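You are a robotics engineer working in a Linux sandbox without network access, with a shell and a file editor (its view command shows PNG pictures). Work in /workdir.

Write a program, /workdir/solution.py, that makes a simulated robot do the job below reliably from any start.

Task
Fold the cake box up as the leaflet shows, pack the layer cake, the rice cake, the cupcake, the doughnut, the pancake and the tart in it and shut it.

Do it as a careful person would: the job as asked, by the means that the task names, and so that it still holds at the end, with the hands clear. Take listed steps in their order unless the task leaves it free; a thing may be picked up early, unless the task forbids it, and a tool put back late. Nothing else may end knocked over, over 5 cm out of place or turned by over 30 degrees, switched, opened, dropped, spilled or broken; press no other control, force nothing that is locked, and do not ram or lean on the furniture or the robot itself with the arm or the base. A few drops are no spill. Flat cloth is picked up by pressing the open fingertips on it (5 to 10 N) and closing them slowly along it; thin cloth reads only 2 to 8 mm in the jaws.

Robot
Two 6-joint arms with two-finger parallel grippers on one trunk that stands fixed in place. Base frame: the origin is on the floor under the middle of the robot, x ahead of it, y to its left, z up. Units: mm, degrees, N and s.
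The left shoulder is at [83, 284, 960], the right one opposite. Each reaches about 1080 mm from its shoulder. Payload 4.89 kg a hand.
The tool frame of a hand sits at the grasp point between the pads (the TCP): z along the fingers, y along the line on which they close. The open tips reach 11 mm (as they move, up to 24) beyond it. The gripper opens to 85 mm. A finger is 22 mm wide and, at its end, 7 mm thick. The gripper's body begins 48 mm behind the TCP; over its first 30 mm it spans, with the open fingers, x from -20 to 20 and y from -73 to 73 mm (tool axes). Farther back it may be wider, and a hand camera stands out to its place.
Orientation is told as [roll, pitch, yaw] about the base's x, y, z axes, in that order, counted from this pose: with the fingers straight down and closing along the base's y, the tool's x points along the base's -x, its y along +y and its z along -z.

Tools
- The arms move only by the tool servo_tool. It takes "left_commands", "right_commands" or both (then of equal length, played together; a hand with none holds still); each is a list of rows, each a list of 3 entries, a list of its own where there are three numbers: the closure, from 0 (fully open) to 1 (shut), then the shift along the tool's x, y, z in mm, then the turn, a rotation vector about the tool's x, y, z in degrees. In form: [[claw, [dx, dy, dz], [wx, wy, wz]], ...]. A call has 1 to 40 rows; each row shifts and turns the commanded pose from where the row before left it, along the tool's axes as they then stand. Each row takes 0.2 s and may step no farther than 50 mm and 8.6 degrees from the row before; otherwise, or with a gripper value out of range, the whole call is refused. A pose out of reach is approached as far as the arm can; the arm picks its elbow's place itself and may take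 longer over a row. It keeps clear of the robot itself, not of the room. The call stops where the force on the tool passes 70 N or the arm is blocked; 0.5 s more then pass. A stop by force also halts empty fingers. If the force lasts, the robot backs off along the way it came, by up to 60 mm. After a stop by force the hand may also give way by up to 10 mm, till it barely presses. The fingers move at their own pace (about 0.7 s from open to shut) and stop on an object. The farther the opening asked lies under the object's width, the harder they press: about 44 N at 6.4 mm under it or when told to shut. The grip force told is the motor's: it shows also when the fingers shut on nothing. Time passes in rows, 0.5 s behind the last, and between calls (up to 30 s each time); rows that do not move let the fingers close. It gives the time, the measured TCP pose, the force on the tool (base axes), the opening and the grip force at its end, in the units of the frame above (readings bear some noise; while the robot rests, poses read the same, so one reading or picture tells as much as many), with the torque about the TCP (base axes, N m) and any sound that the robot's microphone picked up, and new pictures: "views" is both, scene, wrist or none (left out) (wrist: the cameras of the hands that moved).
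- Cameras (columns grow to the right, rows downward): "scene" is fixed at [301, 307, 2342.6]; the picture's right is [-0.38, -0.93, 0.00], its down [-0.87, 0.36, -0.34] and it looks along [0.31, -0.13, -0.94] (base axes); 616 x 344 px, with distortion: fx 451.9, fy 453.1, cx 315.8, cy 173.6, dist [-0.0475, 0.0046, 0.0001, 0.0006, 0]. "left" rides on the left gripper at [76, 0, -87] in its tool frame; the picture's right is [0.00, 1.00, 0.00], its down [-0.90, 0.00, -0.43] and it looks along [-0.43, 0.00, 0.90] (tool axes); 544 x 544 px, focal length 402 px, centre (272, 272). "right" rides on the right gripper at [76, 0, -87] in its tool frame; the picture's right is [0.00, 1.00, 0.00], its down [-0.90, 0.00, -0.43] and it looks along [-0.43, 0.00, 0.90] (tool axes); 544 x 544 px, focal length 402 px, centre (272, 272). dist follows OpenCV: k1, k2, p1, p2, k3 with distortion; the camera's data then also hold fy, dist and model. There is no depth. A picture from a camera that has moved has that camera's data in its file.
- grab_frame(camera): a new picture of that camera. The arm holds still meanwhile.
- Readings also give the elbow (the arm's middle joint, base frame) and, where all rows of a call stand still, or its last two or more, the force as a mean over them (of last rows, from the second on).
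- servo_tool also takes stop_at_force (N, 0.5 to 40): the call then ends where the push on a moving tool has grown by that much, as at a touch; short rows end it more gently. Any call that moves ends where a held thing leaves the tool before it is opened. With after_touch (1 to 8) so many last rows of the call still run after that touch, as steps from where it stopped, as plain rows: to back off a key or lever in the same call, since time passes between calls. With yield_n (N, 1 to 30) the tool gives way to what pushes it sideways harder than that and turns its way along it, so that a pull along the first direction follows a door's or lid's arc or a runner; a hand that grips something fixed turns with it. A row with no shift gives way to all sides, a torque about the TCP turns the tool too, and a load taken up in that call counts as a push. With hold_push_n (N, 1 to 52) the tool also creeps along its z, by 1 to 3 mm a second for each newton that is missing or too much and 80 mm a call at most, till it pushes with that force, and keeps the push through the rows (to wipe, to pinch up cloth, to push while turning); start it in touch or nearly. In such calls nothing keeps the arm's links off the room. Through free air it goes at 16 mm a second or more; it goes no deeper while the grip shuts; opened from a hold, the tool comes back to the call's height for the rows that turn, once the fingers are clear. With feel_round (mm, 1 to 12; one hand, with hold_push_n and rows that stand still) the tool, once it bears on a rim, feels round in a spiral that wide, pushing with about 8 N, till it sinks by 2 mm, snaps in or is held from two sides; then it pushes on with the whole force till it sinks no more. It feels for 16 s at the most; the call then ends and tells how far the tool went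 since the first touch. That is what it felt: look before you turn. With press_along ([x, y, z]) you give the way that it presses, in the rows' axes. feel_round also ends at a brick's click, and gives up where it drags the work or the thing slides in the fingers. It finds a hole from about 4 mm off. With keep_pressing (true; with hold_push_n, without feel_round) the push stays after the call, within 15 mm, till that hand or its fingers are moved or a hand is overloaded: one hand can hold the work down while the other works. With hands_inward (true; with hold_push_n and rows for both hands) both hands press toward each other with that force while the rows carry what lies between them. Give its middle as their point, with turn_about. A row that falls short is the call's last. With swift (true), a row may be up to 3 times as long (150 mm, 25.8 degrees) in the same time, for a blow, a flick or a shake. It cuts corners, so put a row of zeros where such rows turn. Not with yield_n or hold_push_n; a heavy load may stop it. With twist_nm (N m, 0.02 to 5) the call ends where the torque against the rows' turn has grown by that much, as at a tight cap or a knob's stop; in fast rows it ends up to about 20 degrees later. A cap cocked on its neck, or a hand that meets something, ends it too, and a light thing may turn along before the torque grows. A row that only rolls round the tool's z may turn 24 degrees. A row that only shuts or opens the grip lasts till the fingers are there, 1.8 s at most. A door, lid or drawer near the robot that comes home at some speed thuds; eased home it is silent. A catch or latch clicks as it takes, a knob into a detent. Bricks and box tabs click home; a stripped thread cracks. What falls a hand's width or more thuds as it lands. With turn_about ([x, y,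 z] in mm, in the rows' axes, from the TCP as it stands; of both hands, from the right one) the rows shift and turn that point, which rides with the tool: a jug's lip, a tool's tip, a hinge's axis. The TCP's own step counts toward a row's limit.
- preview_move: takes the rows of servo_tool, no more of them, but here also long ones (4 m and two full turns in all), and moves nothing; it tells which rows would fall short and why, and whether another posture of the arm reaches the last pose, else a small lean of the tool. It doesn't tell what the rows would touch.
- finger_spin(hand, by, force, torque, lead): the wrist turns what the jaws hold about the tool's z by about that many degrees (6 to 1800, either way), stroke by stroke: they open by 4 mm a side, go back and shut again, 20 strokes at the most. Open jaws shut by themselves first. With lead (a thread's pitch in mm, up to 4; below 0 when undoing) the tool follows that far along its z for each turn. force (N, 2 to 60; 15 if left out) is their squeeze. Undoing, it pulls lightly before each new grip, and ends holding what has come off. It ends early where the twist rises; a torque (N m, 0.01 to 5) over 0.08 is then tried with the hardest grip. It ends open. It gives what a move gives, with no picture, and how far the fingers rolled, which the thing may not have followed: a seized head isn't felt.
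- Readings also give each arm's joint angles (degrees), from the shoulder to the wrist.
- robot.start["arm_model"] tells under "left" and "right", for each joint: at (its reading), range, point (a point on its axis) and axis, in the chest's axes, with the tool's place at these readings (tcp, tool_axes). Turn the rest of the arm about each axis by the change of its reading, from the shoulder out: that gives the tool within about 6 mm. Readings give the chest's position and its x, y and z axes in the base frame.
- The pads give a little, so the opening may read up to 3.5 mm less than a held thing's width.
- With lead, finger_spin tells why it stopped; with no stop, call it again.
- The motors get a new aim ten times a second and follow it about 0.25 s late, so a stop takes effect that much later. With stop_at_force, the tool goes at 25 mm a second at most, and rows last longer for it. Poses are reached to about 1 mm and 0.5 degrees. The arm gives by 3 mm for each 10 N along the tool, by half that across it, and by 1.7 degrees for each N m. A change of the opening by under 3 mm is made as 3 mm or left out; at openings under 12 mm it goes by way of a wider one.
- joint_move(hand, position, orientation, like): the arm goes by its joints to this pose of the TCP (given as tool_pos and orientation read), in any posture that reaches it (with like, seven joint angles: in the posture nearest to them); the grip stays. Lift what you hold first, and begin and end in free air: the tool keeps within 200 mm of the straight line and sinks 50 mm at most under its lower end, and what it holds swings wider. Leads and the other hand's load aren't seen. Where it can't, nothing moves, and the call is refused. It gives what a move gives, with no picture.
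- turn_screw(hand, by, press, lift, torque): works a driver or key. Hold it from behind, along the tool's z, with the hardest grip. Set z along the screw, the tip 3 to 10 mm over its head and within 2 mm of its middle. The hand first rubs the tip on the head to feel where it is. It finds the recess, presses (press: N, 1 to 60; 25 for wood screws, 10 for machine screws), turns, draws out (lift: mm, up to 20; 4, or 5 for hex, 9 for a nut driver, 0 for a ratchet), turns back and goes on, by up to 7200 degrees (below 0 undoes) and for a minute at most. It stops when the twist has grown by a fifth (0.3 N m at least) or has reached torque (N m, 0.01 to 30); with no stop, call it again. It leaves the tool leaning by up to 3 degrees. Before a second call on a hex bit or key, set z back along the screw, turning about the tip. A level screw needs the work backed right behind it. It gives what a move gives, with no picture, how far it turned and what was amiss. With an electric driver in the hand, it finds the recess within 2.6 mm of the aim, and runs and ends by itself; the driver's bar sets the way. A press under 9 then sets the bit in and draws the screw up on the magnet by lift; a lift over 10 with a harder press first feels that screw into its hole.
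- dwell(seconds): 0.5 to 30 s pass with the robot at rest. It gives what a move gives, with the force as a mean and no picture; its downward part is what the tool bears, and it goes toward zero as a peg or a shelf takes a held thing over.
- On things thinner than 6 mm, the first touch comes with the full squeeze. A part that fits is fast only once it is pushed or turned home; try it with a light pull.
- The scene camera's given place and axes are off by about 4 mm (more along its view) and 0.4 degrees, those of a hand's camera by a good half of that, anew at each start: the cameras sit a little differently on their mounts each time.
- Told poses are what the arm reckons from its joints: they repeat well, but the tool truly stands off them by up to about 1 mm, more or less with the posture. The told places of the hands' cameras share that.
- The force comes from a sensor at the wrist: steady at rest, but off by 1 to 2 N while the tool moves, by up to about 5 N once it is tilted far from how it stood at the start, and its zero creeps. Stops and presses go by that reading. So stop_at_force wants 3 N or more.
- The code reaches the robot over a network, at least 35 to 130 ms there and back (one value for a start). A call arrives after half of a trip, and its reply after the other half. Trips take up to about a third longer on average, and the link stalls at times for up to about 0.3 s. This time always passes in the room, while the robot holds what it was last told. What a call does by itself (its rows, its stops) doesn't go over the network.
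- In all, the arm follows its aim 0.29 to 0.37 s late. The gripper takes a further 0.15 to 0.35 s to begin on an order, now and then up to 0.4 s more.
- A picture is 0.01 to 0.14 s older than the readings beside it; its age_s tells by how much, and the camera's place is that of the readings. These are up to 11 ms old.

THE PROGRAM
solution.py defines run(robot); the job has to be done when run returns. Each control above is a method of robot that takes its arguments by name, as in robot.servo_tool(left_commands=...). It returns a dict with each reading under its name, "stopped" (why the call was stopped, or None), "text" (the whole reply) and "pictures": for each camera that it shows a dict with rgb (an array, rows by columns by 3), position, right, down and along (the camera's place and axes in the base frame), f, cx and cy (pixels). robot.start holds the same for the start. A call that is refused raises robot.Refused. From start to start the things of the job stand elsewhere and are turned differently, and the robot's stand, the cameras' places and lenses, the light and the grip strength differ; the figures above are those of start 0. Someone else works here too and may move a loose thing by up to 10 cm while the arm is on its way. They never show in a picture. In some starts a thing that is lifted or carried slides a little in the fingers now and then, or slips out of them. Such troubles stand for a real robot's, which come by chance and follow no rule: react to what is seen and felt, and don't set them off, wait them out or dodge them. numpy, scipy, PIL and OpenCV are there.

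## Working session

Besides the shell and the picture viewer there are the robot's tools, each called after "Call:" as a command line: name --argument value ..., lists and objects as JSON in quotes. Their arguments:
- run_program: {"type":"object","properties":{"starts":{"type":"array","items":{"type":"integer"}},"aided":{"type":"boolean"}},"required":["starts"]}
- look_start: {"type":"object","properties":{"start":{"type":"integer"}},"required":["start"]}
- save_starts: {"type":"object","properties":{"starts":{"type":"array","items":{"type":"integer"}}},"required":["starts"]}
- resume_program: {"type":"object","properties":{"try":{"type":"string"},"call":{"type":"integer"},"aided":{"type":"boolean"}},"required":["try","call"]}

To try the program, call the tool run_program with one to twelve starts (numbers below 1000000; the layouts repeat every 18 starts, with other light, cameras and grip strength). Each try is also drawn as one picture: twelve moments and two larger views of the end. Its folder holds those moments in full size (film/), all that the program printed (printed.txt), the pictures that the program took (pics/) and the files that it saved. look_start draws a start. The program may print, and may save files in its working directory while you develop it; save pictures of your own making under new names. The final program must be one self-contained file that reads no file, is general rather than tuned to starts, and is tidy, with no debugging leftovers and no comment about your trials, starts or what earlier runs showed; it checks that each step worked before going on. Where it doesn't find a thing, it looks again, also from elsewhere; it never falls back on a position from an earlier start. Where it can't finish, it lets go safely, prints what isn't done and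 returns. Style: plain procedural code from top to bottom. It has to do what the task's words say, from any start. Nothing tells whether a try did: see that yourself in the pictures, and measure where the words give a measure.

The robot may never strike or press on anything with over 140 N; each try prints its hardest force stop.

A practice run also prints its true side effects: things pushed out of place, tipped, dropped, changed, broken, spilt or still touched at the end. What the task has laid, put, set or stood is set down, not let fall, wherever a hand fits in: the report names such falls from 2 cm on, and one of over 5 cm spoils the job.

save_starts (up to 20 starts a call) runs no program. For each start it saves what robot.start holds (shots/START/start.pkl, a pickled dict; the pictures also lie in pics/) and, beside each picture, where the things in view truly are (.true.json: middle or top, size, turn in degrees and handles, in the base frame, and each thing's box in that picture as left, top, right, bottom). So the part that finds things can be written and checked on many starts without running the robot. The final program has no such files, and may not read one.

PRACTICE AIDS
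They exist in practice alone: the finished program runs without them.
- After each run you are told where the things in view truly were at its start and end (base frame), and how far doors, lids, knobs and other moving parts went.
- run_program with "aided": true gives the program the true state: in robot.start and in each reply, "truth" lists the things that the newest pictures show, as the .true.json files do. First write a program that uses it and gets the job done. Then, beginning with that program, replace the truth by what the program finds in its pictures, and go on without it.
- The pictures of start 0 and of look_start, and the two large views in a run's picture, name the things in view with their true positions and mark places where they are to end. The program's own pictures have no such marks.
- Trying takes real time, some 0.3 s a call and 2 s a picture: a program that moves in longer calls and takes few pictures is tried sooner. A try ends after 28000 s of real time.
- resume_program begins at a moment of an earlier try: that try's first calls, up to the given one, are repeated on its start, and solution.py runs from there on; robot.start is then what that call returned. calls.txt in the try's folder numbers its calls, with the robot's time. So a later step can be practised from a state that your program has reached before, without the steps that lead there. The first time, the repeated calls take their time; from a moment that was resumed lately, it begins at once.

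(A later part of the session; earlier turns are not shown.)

```bash
cd /workdir && wc -l dev/p*.py && cat dev/mk.sh
```

```text
  210 dev/p1_head.py
  232 dev/p2_vision.py
  372 dev/p3_fold.py
  243 dev/p4_pack.py
   36 dev/p5_run.py
 1093 total
#!/bin/bash
# mk.sh [extra files...] : builds solution.py from the parts; without extras the lines tagged DEBUG are left out
cd /workdir
if [ $# -eq 0 ]; then cat dev/p[0-9]_*.py | grep -v '# DEBUG$' > solution.py; else cat dev/p[0-9]_*.py "$@" > solution.py; fi
(cd /tmp; python3 -c "exec(open(\"/workdir/solution.py\").read())") && wc -l solution.py
```

```bash
cd /workdir && cat dev/p1_head.py
```

```text
"""Folds the cake box, packs the six cakes and shuts the lid.

All work is done in a frame that is mirrored in y where needed, so that the lid lies toward +y.
Hand 'F' works at the box's front end and hand 'L' at its lid end.  The box frame has its origin
on the table under the middle of the base, with y toward the lid.  Units are mm, degrees and N.
"""
import re

import cv2
import numpy as np
from scipy.ndimage import distance_transform_edt, map_coordinates
from scipy.optimize import least_squares
from scipy.spatial.transform import Rotation

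X, Y, Z = np.eye(3)
DOWN = np.diag([-1.0, 1.0, -1.0])
END = {'F': -1, 'L': 1}
OPEN = 85.0
HOVER = 160.0  # height of the fingertips while the camera looks at a cake, clear of the hand's shadow
CARRY = 78.0   # their height while they carry it
SQUASH = 1.6   # how much they squeeze it at first; a hard grip would leave a dent
CAMERA = np.array([76.0, 0, -87])

# The right half of the flat blank's outline, from the front end to the lid end.
OUTLINE = [(0, -183), (36, -183), (37, -186), (69, -186), (70, -183), (92.4, -183), (95, -139), (133.5, -139),
           (143.5, -120), (143.5, -80), (144.8, -78), (144.8, 78), (143, 80), (143, 115), (133, 134.4), (96, 134.4),
           (111, 146), (123, 163), (132, 183), (132, 261.5), (92, 277), (87.6, 283), (75.8, 323), (0, 323)]

# Length, width and height of each cake, and how high above its foot the fingertips grip it.
CAKES = {'layer cake': (44, 34, 31, 12), 'rice cake': (44, 34, 31, 12), 'cupcake': (42, 42, 35, 8),
         'doughnut': (46.3, 46.3, 20, 2.5), 'pancake': (52, 30, 23, 2.5), 'tart': (44, 44, 22, 5)}
# The patch of its own colour that a cake shows from above: length, width, height and the width of its hole.
PATCHES = {'layer cake': (44, 34, 30, 0), 'rice cake': (44, 34, 30, 0), 'cupcake': (38, 38, 24, 0),
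           'doughnut': (46, 46, 15, 14), 'pancake': (52, 29, 15, 0), 'tart': (44, 44, 15, 28)}
# Colours against the table's, in shade and in glare, on a log scale: red over green, blue over green, brightness.
COLOURS = {'table': [(0.03, -0.03, -0.3), (-0.04, 0.05, 0.15)], 'card': [(-0.2, 0.25, -0.2), (-0.31, 0.38, 0.8)],
           'leaf': [(-0.68, -0.42, -0.3), (-0.52, -0.1, 0.12)], 'layer cake': [(0.82, 0.63, -0.75), (0.18, 0.48, 0.25)],
           'rice cake': [(-0.83, -0.52, 0), (-0.54, 0.02, 0.58)], 'cupcake': [(0.06, 0.92, -0.3), (0, 0.76, 0.22)],
           'doughnut': [(0.12, -0.2, -0.15), (0.03, -0.16, 0.28)], 'pancake': [(-0.64, -0.5, 0.15), (-0.54, -0.32, 0.6)],
           'tart': [(-0.03, -0.56, 0.1), (-0.15, -0.47, 0.48)]}

state = {'robot': None, 'side': 1, 'table': 740.0, 'edge': 0.0, 'box': None, 'pinned': None, 'carrying': None,
         'packed': [], 'heard': ''}
pose, aim, force, gap, asked, squeeze, table_colour = {}, {}, {}, {}, {}, {}, {}
mount = {'left': np.zeros(6), 'right': np.zeros(6)}


class Stuck(Exception):
    """A step did not work, and trying again did not help."""


# ---------------------------------------------------------------- geometry

def sin(a):
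    return np.sin(np.radians(a))


def cos(a):
    return np.cos(np.radians(a))


def turn(axis, angle):
    return Rotation.from_rotvec(np.asarray(axis, float) * angle, degrees=True).as_matrix()


def placed(points, box):
    """Points of the box frame in the work frame."""
    return np.asarray(points, float) @ turn(Z, box[2]).T + [box[0], box[1], state['table']]


def in_box(point):
    return turn(Z, -state['box'][2]) @ (point - placed((0, 0, 0), state['box']))


def tip_length(opening):
    return np.interp(opening, [0, 10, 21, 32, 42.5, 53, 64.4, 75, 85.3],
                     [23.7, 24.1, 24.1, 23.5, 22.4, 20.5, 17.9, 14.8, 11.0])


def at(tip, axes, opening, box=None):
    """The waypoint that puts the middle of the fingertips at a point of the box frame."""
    box = state['box'] if box is None else box
    return placed(tip - axes[:, 2] * tip_length(opening), box), turn(Z, box[2]) @ axes, opening


def here(hand, shift=(0, 0, 0), opening=None):
    return aim[hand][0] + shift, aim[hand][1], asked[hand] if opening is None else opening


def leaning(hand, lean, spin=0, ahead=0):
    """Tool axes with the wrist leaning toward the hand's own end, and back toward the robot."""
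    return turn(Y, -ahead) @ turn(X, -END[hand] * lean) @ turn(Z, -END[hand] * spin) @ DOWN


def lowest(axes):
    """From the middle of the shut fingertips to their lowest point."""
    return -np.sign(axes[2, 0].round(3)) * 11 * axes[:, 0] - np.sign(axes[2, 1].round(3)) * 7 * axes[:, 1]


def tip_of(hand):
    point, axes = pose[hand]
    return in_box(point + axes[:, 2] * tip_length(asked[hand]))


def force_on(hand):
    return turn(Z, -state['box'][2]) @ force[hand]


def in_reach(hand, waypoint):
    point, axes, _ = waypoint
    return np.linalg.norm(point - 242 * axes[:, 2] - [60, END[hand] * 420, 960]) < 905


def first_in_reach(hand, waypoints):
    return next((waypoint for waypoint in waypoints if in_reach(hand, waypoint)), waypoints[-1])


# ---------------------------------------------------------------- moving

def arm(hand):
    return 'right' if (hand == 'F') == (state['side'] > 0) else 'left'


def note(reply):
    mirror = np.array([1.0, state['side'], 1.0])
    for hand in 'FL':
        name = arm(hand)
        if name + '_tool_pos' in reply:
            axes = Rotation.from_euler('xyz', reply[name + '_orientation'], degrees=True).as_matrix() @ DOWN
            pose[hand] = (mirror * reply[name + '_tool_pos'], mirror[:, None] * axes * mirror)
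            force[hand] = mirror * reply[name + '_wrist_force']
            gap[hand] = reply[name + '_opening']
            squeeze[hand] = reply[name + '_gripper_force']
    if state['pinned']:
        hand, offset = state['pinned']
        state['box'] = np.append(pose[hand][0][:2] + offset, state['box'][2])
    state['heard'] += ' '.join(line for line in reply['text'].split('\n') if line.startswith('heard'))
    return reply


def take_stock(reply):
    note(reply)
    for hand in 'FL':
        aim[hand], asked[hand] = pose[hand], min(gap[hand], OPEN)


def wait(seconds):
    note(state['robot'].dwell(seconds=seconds))


def holding(hand, grip=0.2):
    """A light grip hardly stands out from the noise of the grip force, so readings are summed till the case is plain."""
    excess = squeeze[hand] - grip
    for reading in range(12):
        if not -0.8 < excess < 0.5:
            break
        wait(0.5)
        excess += squeeze[hand] - grip
    return excess > 0


def rows_of(start, waypoints, step):
    """Servo rows through the waypoints, each with the number of the waypoint it leads to."""
    (p0, a0), side, rows = start, state['side'], []
    for number, (p1, a1, opening) in enumerate(waypoints):
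        w = Rotation.from_matrix(a0.T @ a1).as_rotvec(degrees=True)
        n = int(max(1, np.ceil(np.linalg.norm(p1 - p0) / step), np.ceil(np.linalg.norm(w) / 8)))
        for i in range(n):
            shift = (a0 @ turn(w, i / n)).T @ (p1 - p0) / n
            closure = float(np.clip(1 - opening / 85.3, 0, 1))
            rows.append(([closure, (shift * [1, side, 1]).tolist(), (w / n * [side, 1, side]).tolist()], number))
        p0, a0 = p1, a1
    return rows


def move(ways, step=40, **options):
    """Leads each hand through its waypoints.  True if they got to the end without a stop."""
    rows = {hand: rows_of(aim[hand], way, step) for hand, way in ways.items()}
    count = max(map(len, rows.values()))
    for hand, way in ways.items():
        rows[hand] += [([rows[hand][-1][0][0], [0, 0, 0], [0, 0, 0]], len(way) - 1)] * (count - len(rows[hand]))
        asked[hand] = way[-1][2]
    for first in range(0, count, 40):
        commands = {arm(hand) + '_commands': [row for row, _ in rows[hand][first:first + 40]] for hand in ways}
        reply = note(state['robot'].servo_tool(**commands, views='none', **options))
        if reply['stopped'] or 'out of reach' in reply['text']:
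            for hand in ways:
                aim[hand] = pose[hand]
            if 'left the tool' not in (reply['stopped'] or '') or (state['carrying'] and not holding(state['carrying'])):
                return False
            row = first + int(re.search(r'stopped in row (\d+)', reply['text']).group(1)) - 1
            return move({hand: way[rows[hand][row][1]:] for hand, way in ways.items()}, step, **options)
    for hand, way in ways.items():
        aim[hand] = way[-1][:2]
        if 'hold_push_n' in options:
            aim[hand] = (pose[hand][0] - force[hand] / 2.7, aim[hand][1])
        elif np.linalg.norm(force[hand]) < 2 and np.linalg.norm(aim[hand][0] - pose[hand][0]) > 1.5:
            aim[hand] = pose[hand]
    return True


def go(hand, *waypoints, step=40):
    """A move that has to get through."""
    if not move({hand: waypoints}, step):
        raise Stuck('the %s hand was held up on its way' % arm(hand))


def touch(hand, waypoint, step=3, push=4):
    """Creeps toward the waypoint.  True if the hand met something."""
    return not move({hand: [waypoint]}, step, stop_at_force=push)
```

```bash
cd /workdir && cat dev/p3_fold.py
```

```text
# ---------------------------------------------------------------- finding the blank and bringing it to the table's edge

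def survey(y, x=640, pitch=6):
    """Pictures of the table from high up, with the hands that far to either side."""
    move({hand: [(np.array([x, END[hand] * y, 1140.0]), turn(Y, -pitch) @ DOWN, OPEN)] * 2 for hand in 'FL'})
    return [look(hand) for hand in 'FL']


def find_blank():
    for y, x in ((160, 640), (260, 700), (160, 560)):
        views = survey(y, x)
        box, share = fit_box(views, edges_of('flat'), spot_box(views, 'flat', range(-180, 180, 3)), (12, 6), True)
        if share > 0.6:
            state['side'] = 1 if cos(box[2]) > 0 else -1
            state['box'] = np.array([box[0], state['side'] * box[1], (state['side'] * box[2] + 90) % 180 - 90])
            take_stock(state['robot'].dwell(seconds=0.5))
            return
    raise Stuck('the flat box was not found')


def calibrate():
    """Finds how the hand cameras sit on their mounts, from pictures of the blank with the hands turned."""
    for attempt in range(3):
        for name in mount:
            mount[name] = np.zeros(6)
        views = []
        for spin, height in ((-80, 330), (80, 330), (0, 390)):
            views += look_over_box('flat', height, spin)
        state['box'], share = fit_box(views, edges_of('flat'), state['box'], calibrate=True)
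        if share > 0.75:
            return learn_table_colour(views)
        locate('flat')
    raise Stuck('the pictures of the flat box do not agree')


def feel_table_edge():
    y = placed([(x, y, 0) for x, y in whole(OUTLINE)], state['box'])[:, 1].min() - 35
    spot = lambda x, z: at(np.array([x, y, z]), DOWN, 0, box=(0, 0, 0))
    for x in (555, 480):
        go('F', spot(x, 110), spot(x, 15))
        if not touch('F', spot(x, -12), step=5) and touch('F', spot(state['box'][0], -12), step=5):
            state['edge'] = pose['F'][0][0] + 11
            return go('F', here('F', -25 * X), here('F', 130 * Z - 25 * X))
        go('F', here('F', 110 * Z))
    raise Stuck("the table's edge was not found")


def map_boards():
    """A function that tells how far points on the table are from the leaf boards."""
    xs, ys = np.arange(450, 1150, 4.0), np.arange(-750, 750, 4.0)
    leaf = sum(likeness(view, grid(xs, ys, state['table'] + 10), 'leaf') > 0 for view in survey(380, 660))
    leaf = cv2.morphologyEx((leaf > 0).astype(np.uint8), cv2.MORPH_OPEN, np.ones((3, 3)))
    leaf[xs < state['edge']] = 0
    distance = 4 * distance_transform_edt(leaf == 0) - 6
    return lambda points: map_coordinates(distance, [(points[:, 0] - xs[0]) / 4, (points[:, 1] - ys[0]) / 4], order=1, mode='nearest')


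def plan_slide(room):
    """The blank's way to a place where its near side overhangs the table, clear of the boards."""
    start, rim = state['box'], edges_of('flat')[0][::3]
    working = np.vstack([rim, [(0, 360, 0)]])
    goals = [np.array([state['edge'] + 42, y, 0]) for y in range(-220, 140, 5)]
    goal = max(goals, key=lambda box: min(room(placed(working, box)).min(), 35) - 0.1 * abs(box[1] + 50))
    share = np.linspace(0, 1, int(max(np.linalg.norm(goal[:2] - start[:2]) / 10, abs(goal[2] - start[2]) / 2, 2)) + 1)[:, None]
    bends = [np.array([0, y, yaw]) for y in range(-40, 41, 10) for yaw in (-8, -4, 0, 4, 8)]
    way = lambda bend: start + (goal - start) * share + bend * sin(180 * share)
    return way(max(bends, key=lambda bend: sum(min(room(placed(rim, box)).min(), 12) for box in way(bend)) - 0.05 * np.abs(bend).sum()))


def slide_blank(room):
    """Pushes the blank along with a fingertip in a notch of its outline at either end."""
    for attempt in range(5):
        locate('flat')
        way = plan_slide(room)
        if (np.abs(way[-1] - way[0]) < [7, 20, 2.5]).all():
            return
        notch, off, axes = {}, {}, {}
        for hand, corner in (('F', np.array([95.0, -152, 0])), ('L', np.array([84.0, 294, 0]))):
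            flank = np.array([-1 if (placed(corner, way[-1]) - placed(corner, way[0]))[0] > 8 else 1, 1, 1])
            notch[hand], off[hand] = corner * flank, np.array([14, 4 * END[hand], 0]) * flank
            axes[hand] = leaning(hand, 12 * (hand == 'F'), 0, 25 * flank[0] if flank[0] > 0 else -12)
        spot = lambda hand, z, clear=1, box=None: at(notch[hand] + clear * off[hand] + z * Z - lowest(axes[hand]), axes[hand], 0, box)
        move({hand: [spot(hand, 110), spot(hand, 10)] for hand in 'FL'})
        level = {}
        for hand in 'FL':
            felt = touch(hand, spot(hand, -6))
            level[hand] = (tip_of(hand) + lowest(axes[hand]))[2] - 1 if felt else 0.3
        move({hand: [spot(hand, level[hand])] + [spot(hand, level[hand], 0, box) for box in [way[0], *way, way[-1]]] for hand in 'FL'}, step=15)
        state['box'] = way[-1]
        move({hand: [spot(hand, 3), spot(hand, 110)] for hand in 'FL'})
    raise Stuck("the flat box would not come to the table's edge")


# ---------------------------------------------------------------- holding and creasing

def other(hand):
    return 'L' if hand == 'F' else 'F'


def let_go(hand):
    state['pinned'] = None
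    go(hand, here(hand, -110 * aim[hand][1][:, 2]), step=10)


def hold(hand, y, stage, then=None):
    """Locates the box and pins it to the table at a point of its middle line, where it is then to show those edges."""
    axes, edges = leaning(hand, 30, 90), edges_of(then or stage)
    for attempt in range(3):
        view = locate(stage)[other(hand)]
        seen = 1 if then else fit_box([view], edges, state['box'], (3,))[1]
        go(hand, at(np.array([0, y, 5]) - 130 * axes[:, 2], axes, 30), at(np.array([0, y, 5]) - 60 * axes[:, 2], axes, 30))
        if touch(hand, at(np.array([0, y, 0]), axes, 30), step=5) and tip_of(hand)[2] < 16:
            down = (aim[hand][1].T @ -Z * [1, state['side'], 1]).tolist()
            move({hand: [here(hand)] * 6}, hold_push_n=40, keep_pressing=True, press_along=down)
            box, share = fit_box([look(other(hand))], edges, state['box'], (5, 3))
            stayed = share > 0.3 and np.abs(box - state['box']).max() < (7 if share > 0.7 else 4)
            if force[hand][2] > 25 and (stayed or seen < 0.6):
                state['pinned'] = (hand, (box if stayed and share > 0.7 else state['box'])[:2] - pose[hand][0][:2])
                return
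        let_go(hand)
    raise Stuck('the box could not be held down')


def bore(load, hand):
    """How much of an earlier force reading has gone, now that the hand is clear."""
    wait(0.8)
    return np.linalg.norm(load - force_on(hand))


def pry_up(hand, hinge, out, length, axes):
    """Lifts a flat panel by the grip of a finger's flank on its edge.  Gives where the hinge and the table were felt."""
    face, miss = 11, 0
    for attempt in range(4):
        outside = hinge + out * (length + face + 7 + miss)
        go(hand, at(outside + 70 * Z, axes, 0), at(outside + 10 * Z, axes, 0))
        touch(hand, at(outside - 8 * Z, axes, 0))
        low, free = tip_of(hand)[2], force_on(hand)
        if not touch(hand, at(outside - 16 * out + low * Z, axes, 0), step=1.5):
            go(hand, at(outside + 70 * Z, axes, 0))
            continue
        miss = (tip_of(hand) - hinge) @ out - face - length
        arc = lambda a, press=9 + attempt: at(hinge + out * (miss + length * cos(a) + 1.5 * sin(a) + face - press) + Z * (low - 2 + length * sin(a)), axes, 0)
        go(hand, *[arc(0, press) for press in (0, 2, 4, 6, 8)], *[arc(a) for a in (0, 0, 0, 2, 4, 7, 10, 14, 20, 26, 32, 36, 36, 36)])
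        push = (force_on(hand) - free) @ out
        go(hand, arc(36, 0), at(hinge + out * (length + face + 7 + miss) + 22 * Z, axes, 0))
        if push > 4:
            return hinge + out * miss, low
    raise Stuck('a panel would not come up from the table')


def crease(hand, hinge, out, length, angle, axes, seconds):
    """Folds a flat panel past the angle at which it is to stay, since the card springs back."""
    hinge, out = np.array([*hinge, 0.0]), np.array([*out, 0.0])
    face, heel = 11, -lowest(axes)[2]
    felt, low = pry_up(hand, hinge, out, length, axes)

    def arc(a):
        flank = felt + out * (1.5 * sin(a) + face - np.interp(a, [25, 60], [5.5, 2.5]))
        if a <= 90:
            return at(flank + out * length * cos(a) + Z * (max(low, heel) + length * (sin(a) - sin(11))), axes, 0)
        return at(flank + out * (length - 10) * cos(a) + Z * (heel + 0.5 + (length - 10) * sin(a) - 1.5 * cos(a)), axes, 0)

    go(hand, at(felt + out * (length + face + 5) + Z * max(low, heel), axes, 0), *[arc(a) for a in (11, 11, 11, *range(14, angle, 6), angle)])
    wait(seconds)
    load = force_on(hand)
    go(hand, *[arc(a) for a in np.linspace(angle, angle / 2, 6)], at(felt + out * (0.4 * length + face) + 70 * Z, axes, 0))
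    if bore(load, hand) < 1.2:
        raise Stuck('a panel slipped from the finger')


def fold_ear(hand, flank, first, seconds):
    """Sweeps the ear at the hand's own end of a side wall into the box, lifting it over the slots in the base."""
    end = END[hand]

    def spot(a, z=None, off=0):
        along, normal = np.array([-flank * sin(a), end * cos(a), 0]), np.array([flank * cos(a), end * sin(a), 0])
        flesh = max(np.abs(normal) @ [11, 7, 0], np.abs(normal) @ [8, 13, 0])
        radius, height = np.interp(a, [45, 110], [44, 35]), np.interp(a, [45, 110], [8, 22])
        point = np.array([flank * 96.5, end * 78.2, z or height]) + radius * along + (1.5 + flesh + off) * normal
        return at(point, leaning(hand, np.interp(a, [0, 60], [12, 0])), 0)

    for attempt in range(3):
        off = 10 if first else 42
        go(hand, spot(first, 85, off), spot(first, 14, off), *[spot(a) for a in range(first, 71, 10)])
        if move({hand: [spot(a) for a in (*range(80, 162, 10), 162)]}, stop_at_force=6):
            wait(seconds)
            load = force_on(hand)
            go(hand, *[spot(a, 22) for a in np.linspace(162, 65, 6)], spot(65, 85))
            if bore(load, hand) > 0.3:
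                return
        else:
            wall = lambda x, z: at(np.array([flank * x, end * 45, z]), DOWN, 0)
            go(hand, spot(60, 22), spot(60, 85), wall(75, 85), wall(75, 36), wall(92, 36), wall(92, 36), wall(75, 36), wall(75, 85), step=20)
        first = 20
    raise Stuck('an ear would not fold')


def fold_sides_and_ears():
    hold('L', 25, 'flat')
    for flank in (-1, 1):
        lean = next((a for a in (0, 8, 15) if in_reach('F', at(np.array([flank * 165, -15, 0]), leaning('F', a), 0))), 20)
        crease('F', (flank * 96.5, -15), (flank, 0), 48.2, 152, leaning('F', lean), 10)
    for flank in (1, -1):
        fold_ear('F', flank, 0, 1.5)
    let_go('L')
    hold('F', -20, 'walled')
    for flank in (1, -1):
        fold_ear('L', flank, 0, 1.5)
    let_go('F')


# ---------------------------------------------------------------- the double front wall

def finger(hand, point, lean, across, opening=0):
    """The waypoint that has a point of the fingertips, that far along the jaws' line, at the given point."""
    axes = leaning(hand, lean)
    return at(point - axes[:, 1] * across, axes, opening)


def reach_under(hand, outside, end):
    """Slips the fingertips under an end of the card, at an x outside the table's edge.  Gives the x that was free."""
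    for x in (outside, outside - 7):
        spot = lambda beyond, z: finger(hand, np.array([x, end + END[hand] * beyond, z]), 45, -END[hand] * 7)
        go(hand, spot(32, 130), spot(32, 22))
        if not touch(hand, spot(32, -26), step=5, push=5):
            go(hand, spot(-12, -26), spot(-13, -5), step=6)
            return x * X
    raise Stuck('there is no room to reach under the card')


def front_point(wall, roll, distance):
    """A point on the inner wall's outer face, with the front wall raised and the rest rolled over by these angles."""
    way = lambda a: np.array([0, -cos(a), sin(a)])
    return (np.array([0, -81.5, 1.5]) + 48 * way(wall) + 7 * way(wall + min(roll / 2, 60))
            + distance * way(wall + roll) + 1.5 * way(wall + roll - 90))


def square_sides():
    for flank in (1, -1):
        spot = lambda x, z: at(np.array([flank * x, -45, z]), DOWN, 0)
        go('F', spot(135, 85), spot(135, 36))
        go('F', *[spot(106, 36)] * 3, step=8)
        go('F', spot(125, 36), spot(125, 85))


def raise_front():
    """Stands the front wall up from its overhanging corner and creases the roll."""
    for attempt in range(3):
        corner = reach_under('F', min(state['edge'] - placed((0, -183, 0), state['box'])[0] - 28, -60), -183)
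        go('F', *[finger('F', front_point(a, 10, 33) + corner * np.interp(a, [15, 50], [1, 0]), np.interp(a, [30, 90], [45, 30]), 7) for a in range(2, 91, 4)])
        go('F', *[finger('F', front_point(91, a, 32), np.interp(a, [10, 90], [30, 0]), np.interp(a, [85, 100], [7, -7])) for a in range(15, 126, 10)], step=4)
        wait(3)
        load = force_on('F')
        go('F', *[finger('F', front_point(wall, roll, 38), 0, 7) for wall, roll in ((90, 100), (90, 80), (80, 65), (65, 55), (45, 45))], step=8)
        if bore(load, 'F') > 1.5:
            return
    raise Stuck('the front wall would not come up')


def pinch_front():
    """Straddles the front wall and rolls the inner wall down against it.  True if the two lie together."""
    line = -35 * X

    def pinch(roll):
        # The finger goes low on the inner wall and then rises, which draws the tabs over the base.
        point, lean = front_point(90, roll, np.interp(roll, [125, 155, 180], [32, 43, 36])) + line, (180 - roll) / 2
        opening = (point[1] + 83.5) / cos(lean)
        return finger('F', point, lean, opening / 2, opening - np.interp(roll, [155, 180], [0, 4]))

    go('F', *[finger('F', front_point(42, 42, 38) + line, 45, 28, 56)] * 3)
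    go('F', *[finger('F', front_point(wall, roll, 34) + line, 45, 28, 56) for wall, roll in ((50, 50), (65, 60), (80, 70), (90, 80), (90, 90))], step=6)
    go('F', *[pinch(roll) for roll in (*range(97, 150, 7), *range(150, 181, 3))], step=3)
    wait(0.8)
    height = tip_of('F')[2]
    for lift in (3, 6, 9, 12):
        if gap['F'] > 13:
            go('F', *[at(line + [0, gap['F'] / 2 - 84, height + lift], DOWN, 6.5)] * 4)
    return gap['F'] <= 13


def press_tabs_home():
    """While one hand guides the double wall low down, the other presses its top till the tabs click into their slots."""
    axes = leaning('L', 25)
    top = lambda z, back=0: at(np.array([75, -75, z]) - back * axes[:, 2], axes, 0)
    guide = lambda opening: at(np.array([-35, -78, 8]), DOWN, opening)
    go('F', *[here('F', opening=14)] * 3, guide(14), *[guide(9.5)] * 5, step=5)
    state['pinned'] = None
    go('L', here('L', (0, 0, 25)), here('L', (0, 20, 60)), at(np.array([55, -10, 65]), leaning('L', 35, 90), 30), top(65, 60), top(64))
    for opening in (9.5, 6.5, 10.5, 6.5):
        go('F', *[guide(opening)] * 6)
        go('L', *[top(32)] * 4, step=3)
        go('L', top(50), step=6)
        if 'click' in state['heard']:
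            break
    go('F', *[guide(16)] * 4)
    go('L', top(38), top(38), top(64), step=6)
    go('L', top(65, 110))


def lock_front():
    for attempt in range(3):
        hold('L', 25, 'lid' if attempt else 'walled')
        square_sides()
        if attempt == 0:
            raise_front()
        state['heard'] = ''
        if pinch_front():
            press_tabs_home()
        else:
            let_go('L')
        go('F', *[here('F', opening=40)] * 4, here('F', 100 * Z, 40))
        if 'click' in state['heard']:
            return
    raise Stuck('the front wall did not lock')


# ---------------------------------------------------------------- the lid

def behind_lid(angle, distance):
    """A point on the outer face of the back wall and the lid, raised in one line by the angle."""
    return np.array([0, 81.5 + distance * cos(angle) + 1.5 * sin(angle), 1.5 + distance * sin(angle) - 1.5 * cos(angle)])


def raise_lid():
    """Stands the back wall and the lid up from under the overhanging wing.  They spring half way back."""
    hold('F', -20, 'locked')
    for flank in (1, -1):
        fold_ear('L', flank, 70, 5)
    for attempt in range(3):
        wing = reach_under('L', -112, 273.5)
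        back = lambda angle, distance=179: finger('L', behind_lid(angle, distance) + wing, 45, -7)
        go('L', *[back(a) for a in range(0, 100, 3)], step=10)
        wait(5)
        go('L', *[back(a) for a in range(96, 23, -4)], back(24, 260))
        go('L', here('L', 130 * Z), *[viewpoint('L', 380, 390)] * 2)
        flap = placed(grid(np.arange(-20, 60.0), np.arange(305, 318.0), 3), state['box'])
        if likeness(look('L'), flap, 'card').mean() < 0.3:
            return let_go('F')
    raise Stuck('the lid would not come up')


def crease_wings_and_flap():
    """The box is rocked onto its lid for this, and back onto its base afterwards.  The flap gets
    only half a crease: it has to spring against the front wall to keep the lid shut."""
    hold('F', 180, 'tray', 'lid')
    for flank in (-1, 1):
        crease('L', (flank * 92.2, 228), (flank, 0), 40, 170, DOWN, 5)
    crease('L', (0, 282.6), (0, 1), 40.4, 90, leaning('L', 0, 90), 0.5)
    go('L', here('L', 100 * Y), viewpoint('L', 330, 390))
    let_go('F')
    over_base = lambda z: at(np.array([0, 20, z]), leaning('F', 0, 90), 0)
    go('F', here('F', 70 * Z), over_base(170), over_base(70))
    touch('F', over_base(6), step=4)
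    go('F', over_base(170))


def push_onto_table():
    """Two fingertips on the near wall push the tray in from the table's edge."""
    for attempt in range(3):
        locate('tray')
        way = state['edge'] + 106 - state['box'][0]
        if way < 8:
            return
        spot = lambda x, z, box=None: at(np.array([x, 8, z]), DOWN, OPEN, box)
        goal = np.array([state['box'][0] + way, state['box'][1], 0])
        go('F', spot(-125, 100), spot(-125, 22))
        go('F', spot(-109, 22), spot(-109, 22, goal), step=8)
        state['box'] = goal
        go('F', spot(-125, 22), spot(-125, 100))
    raise Stuck('the tray would not come onto the table')
```

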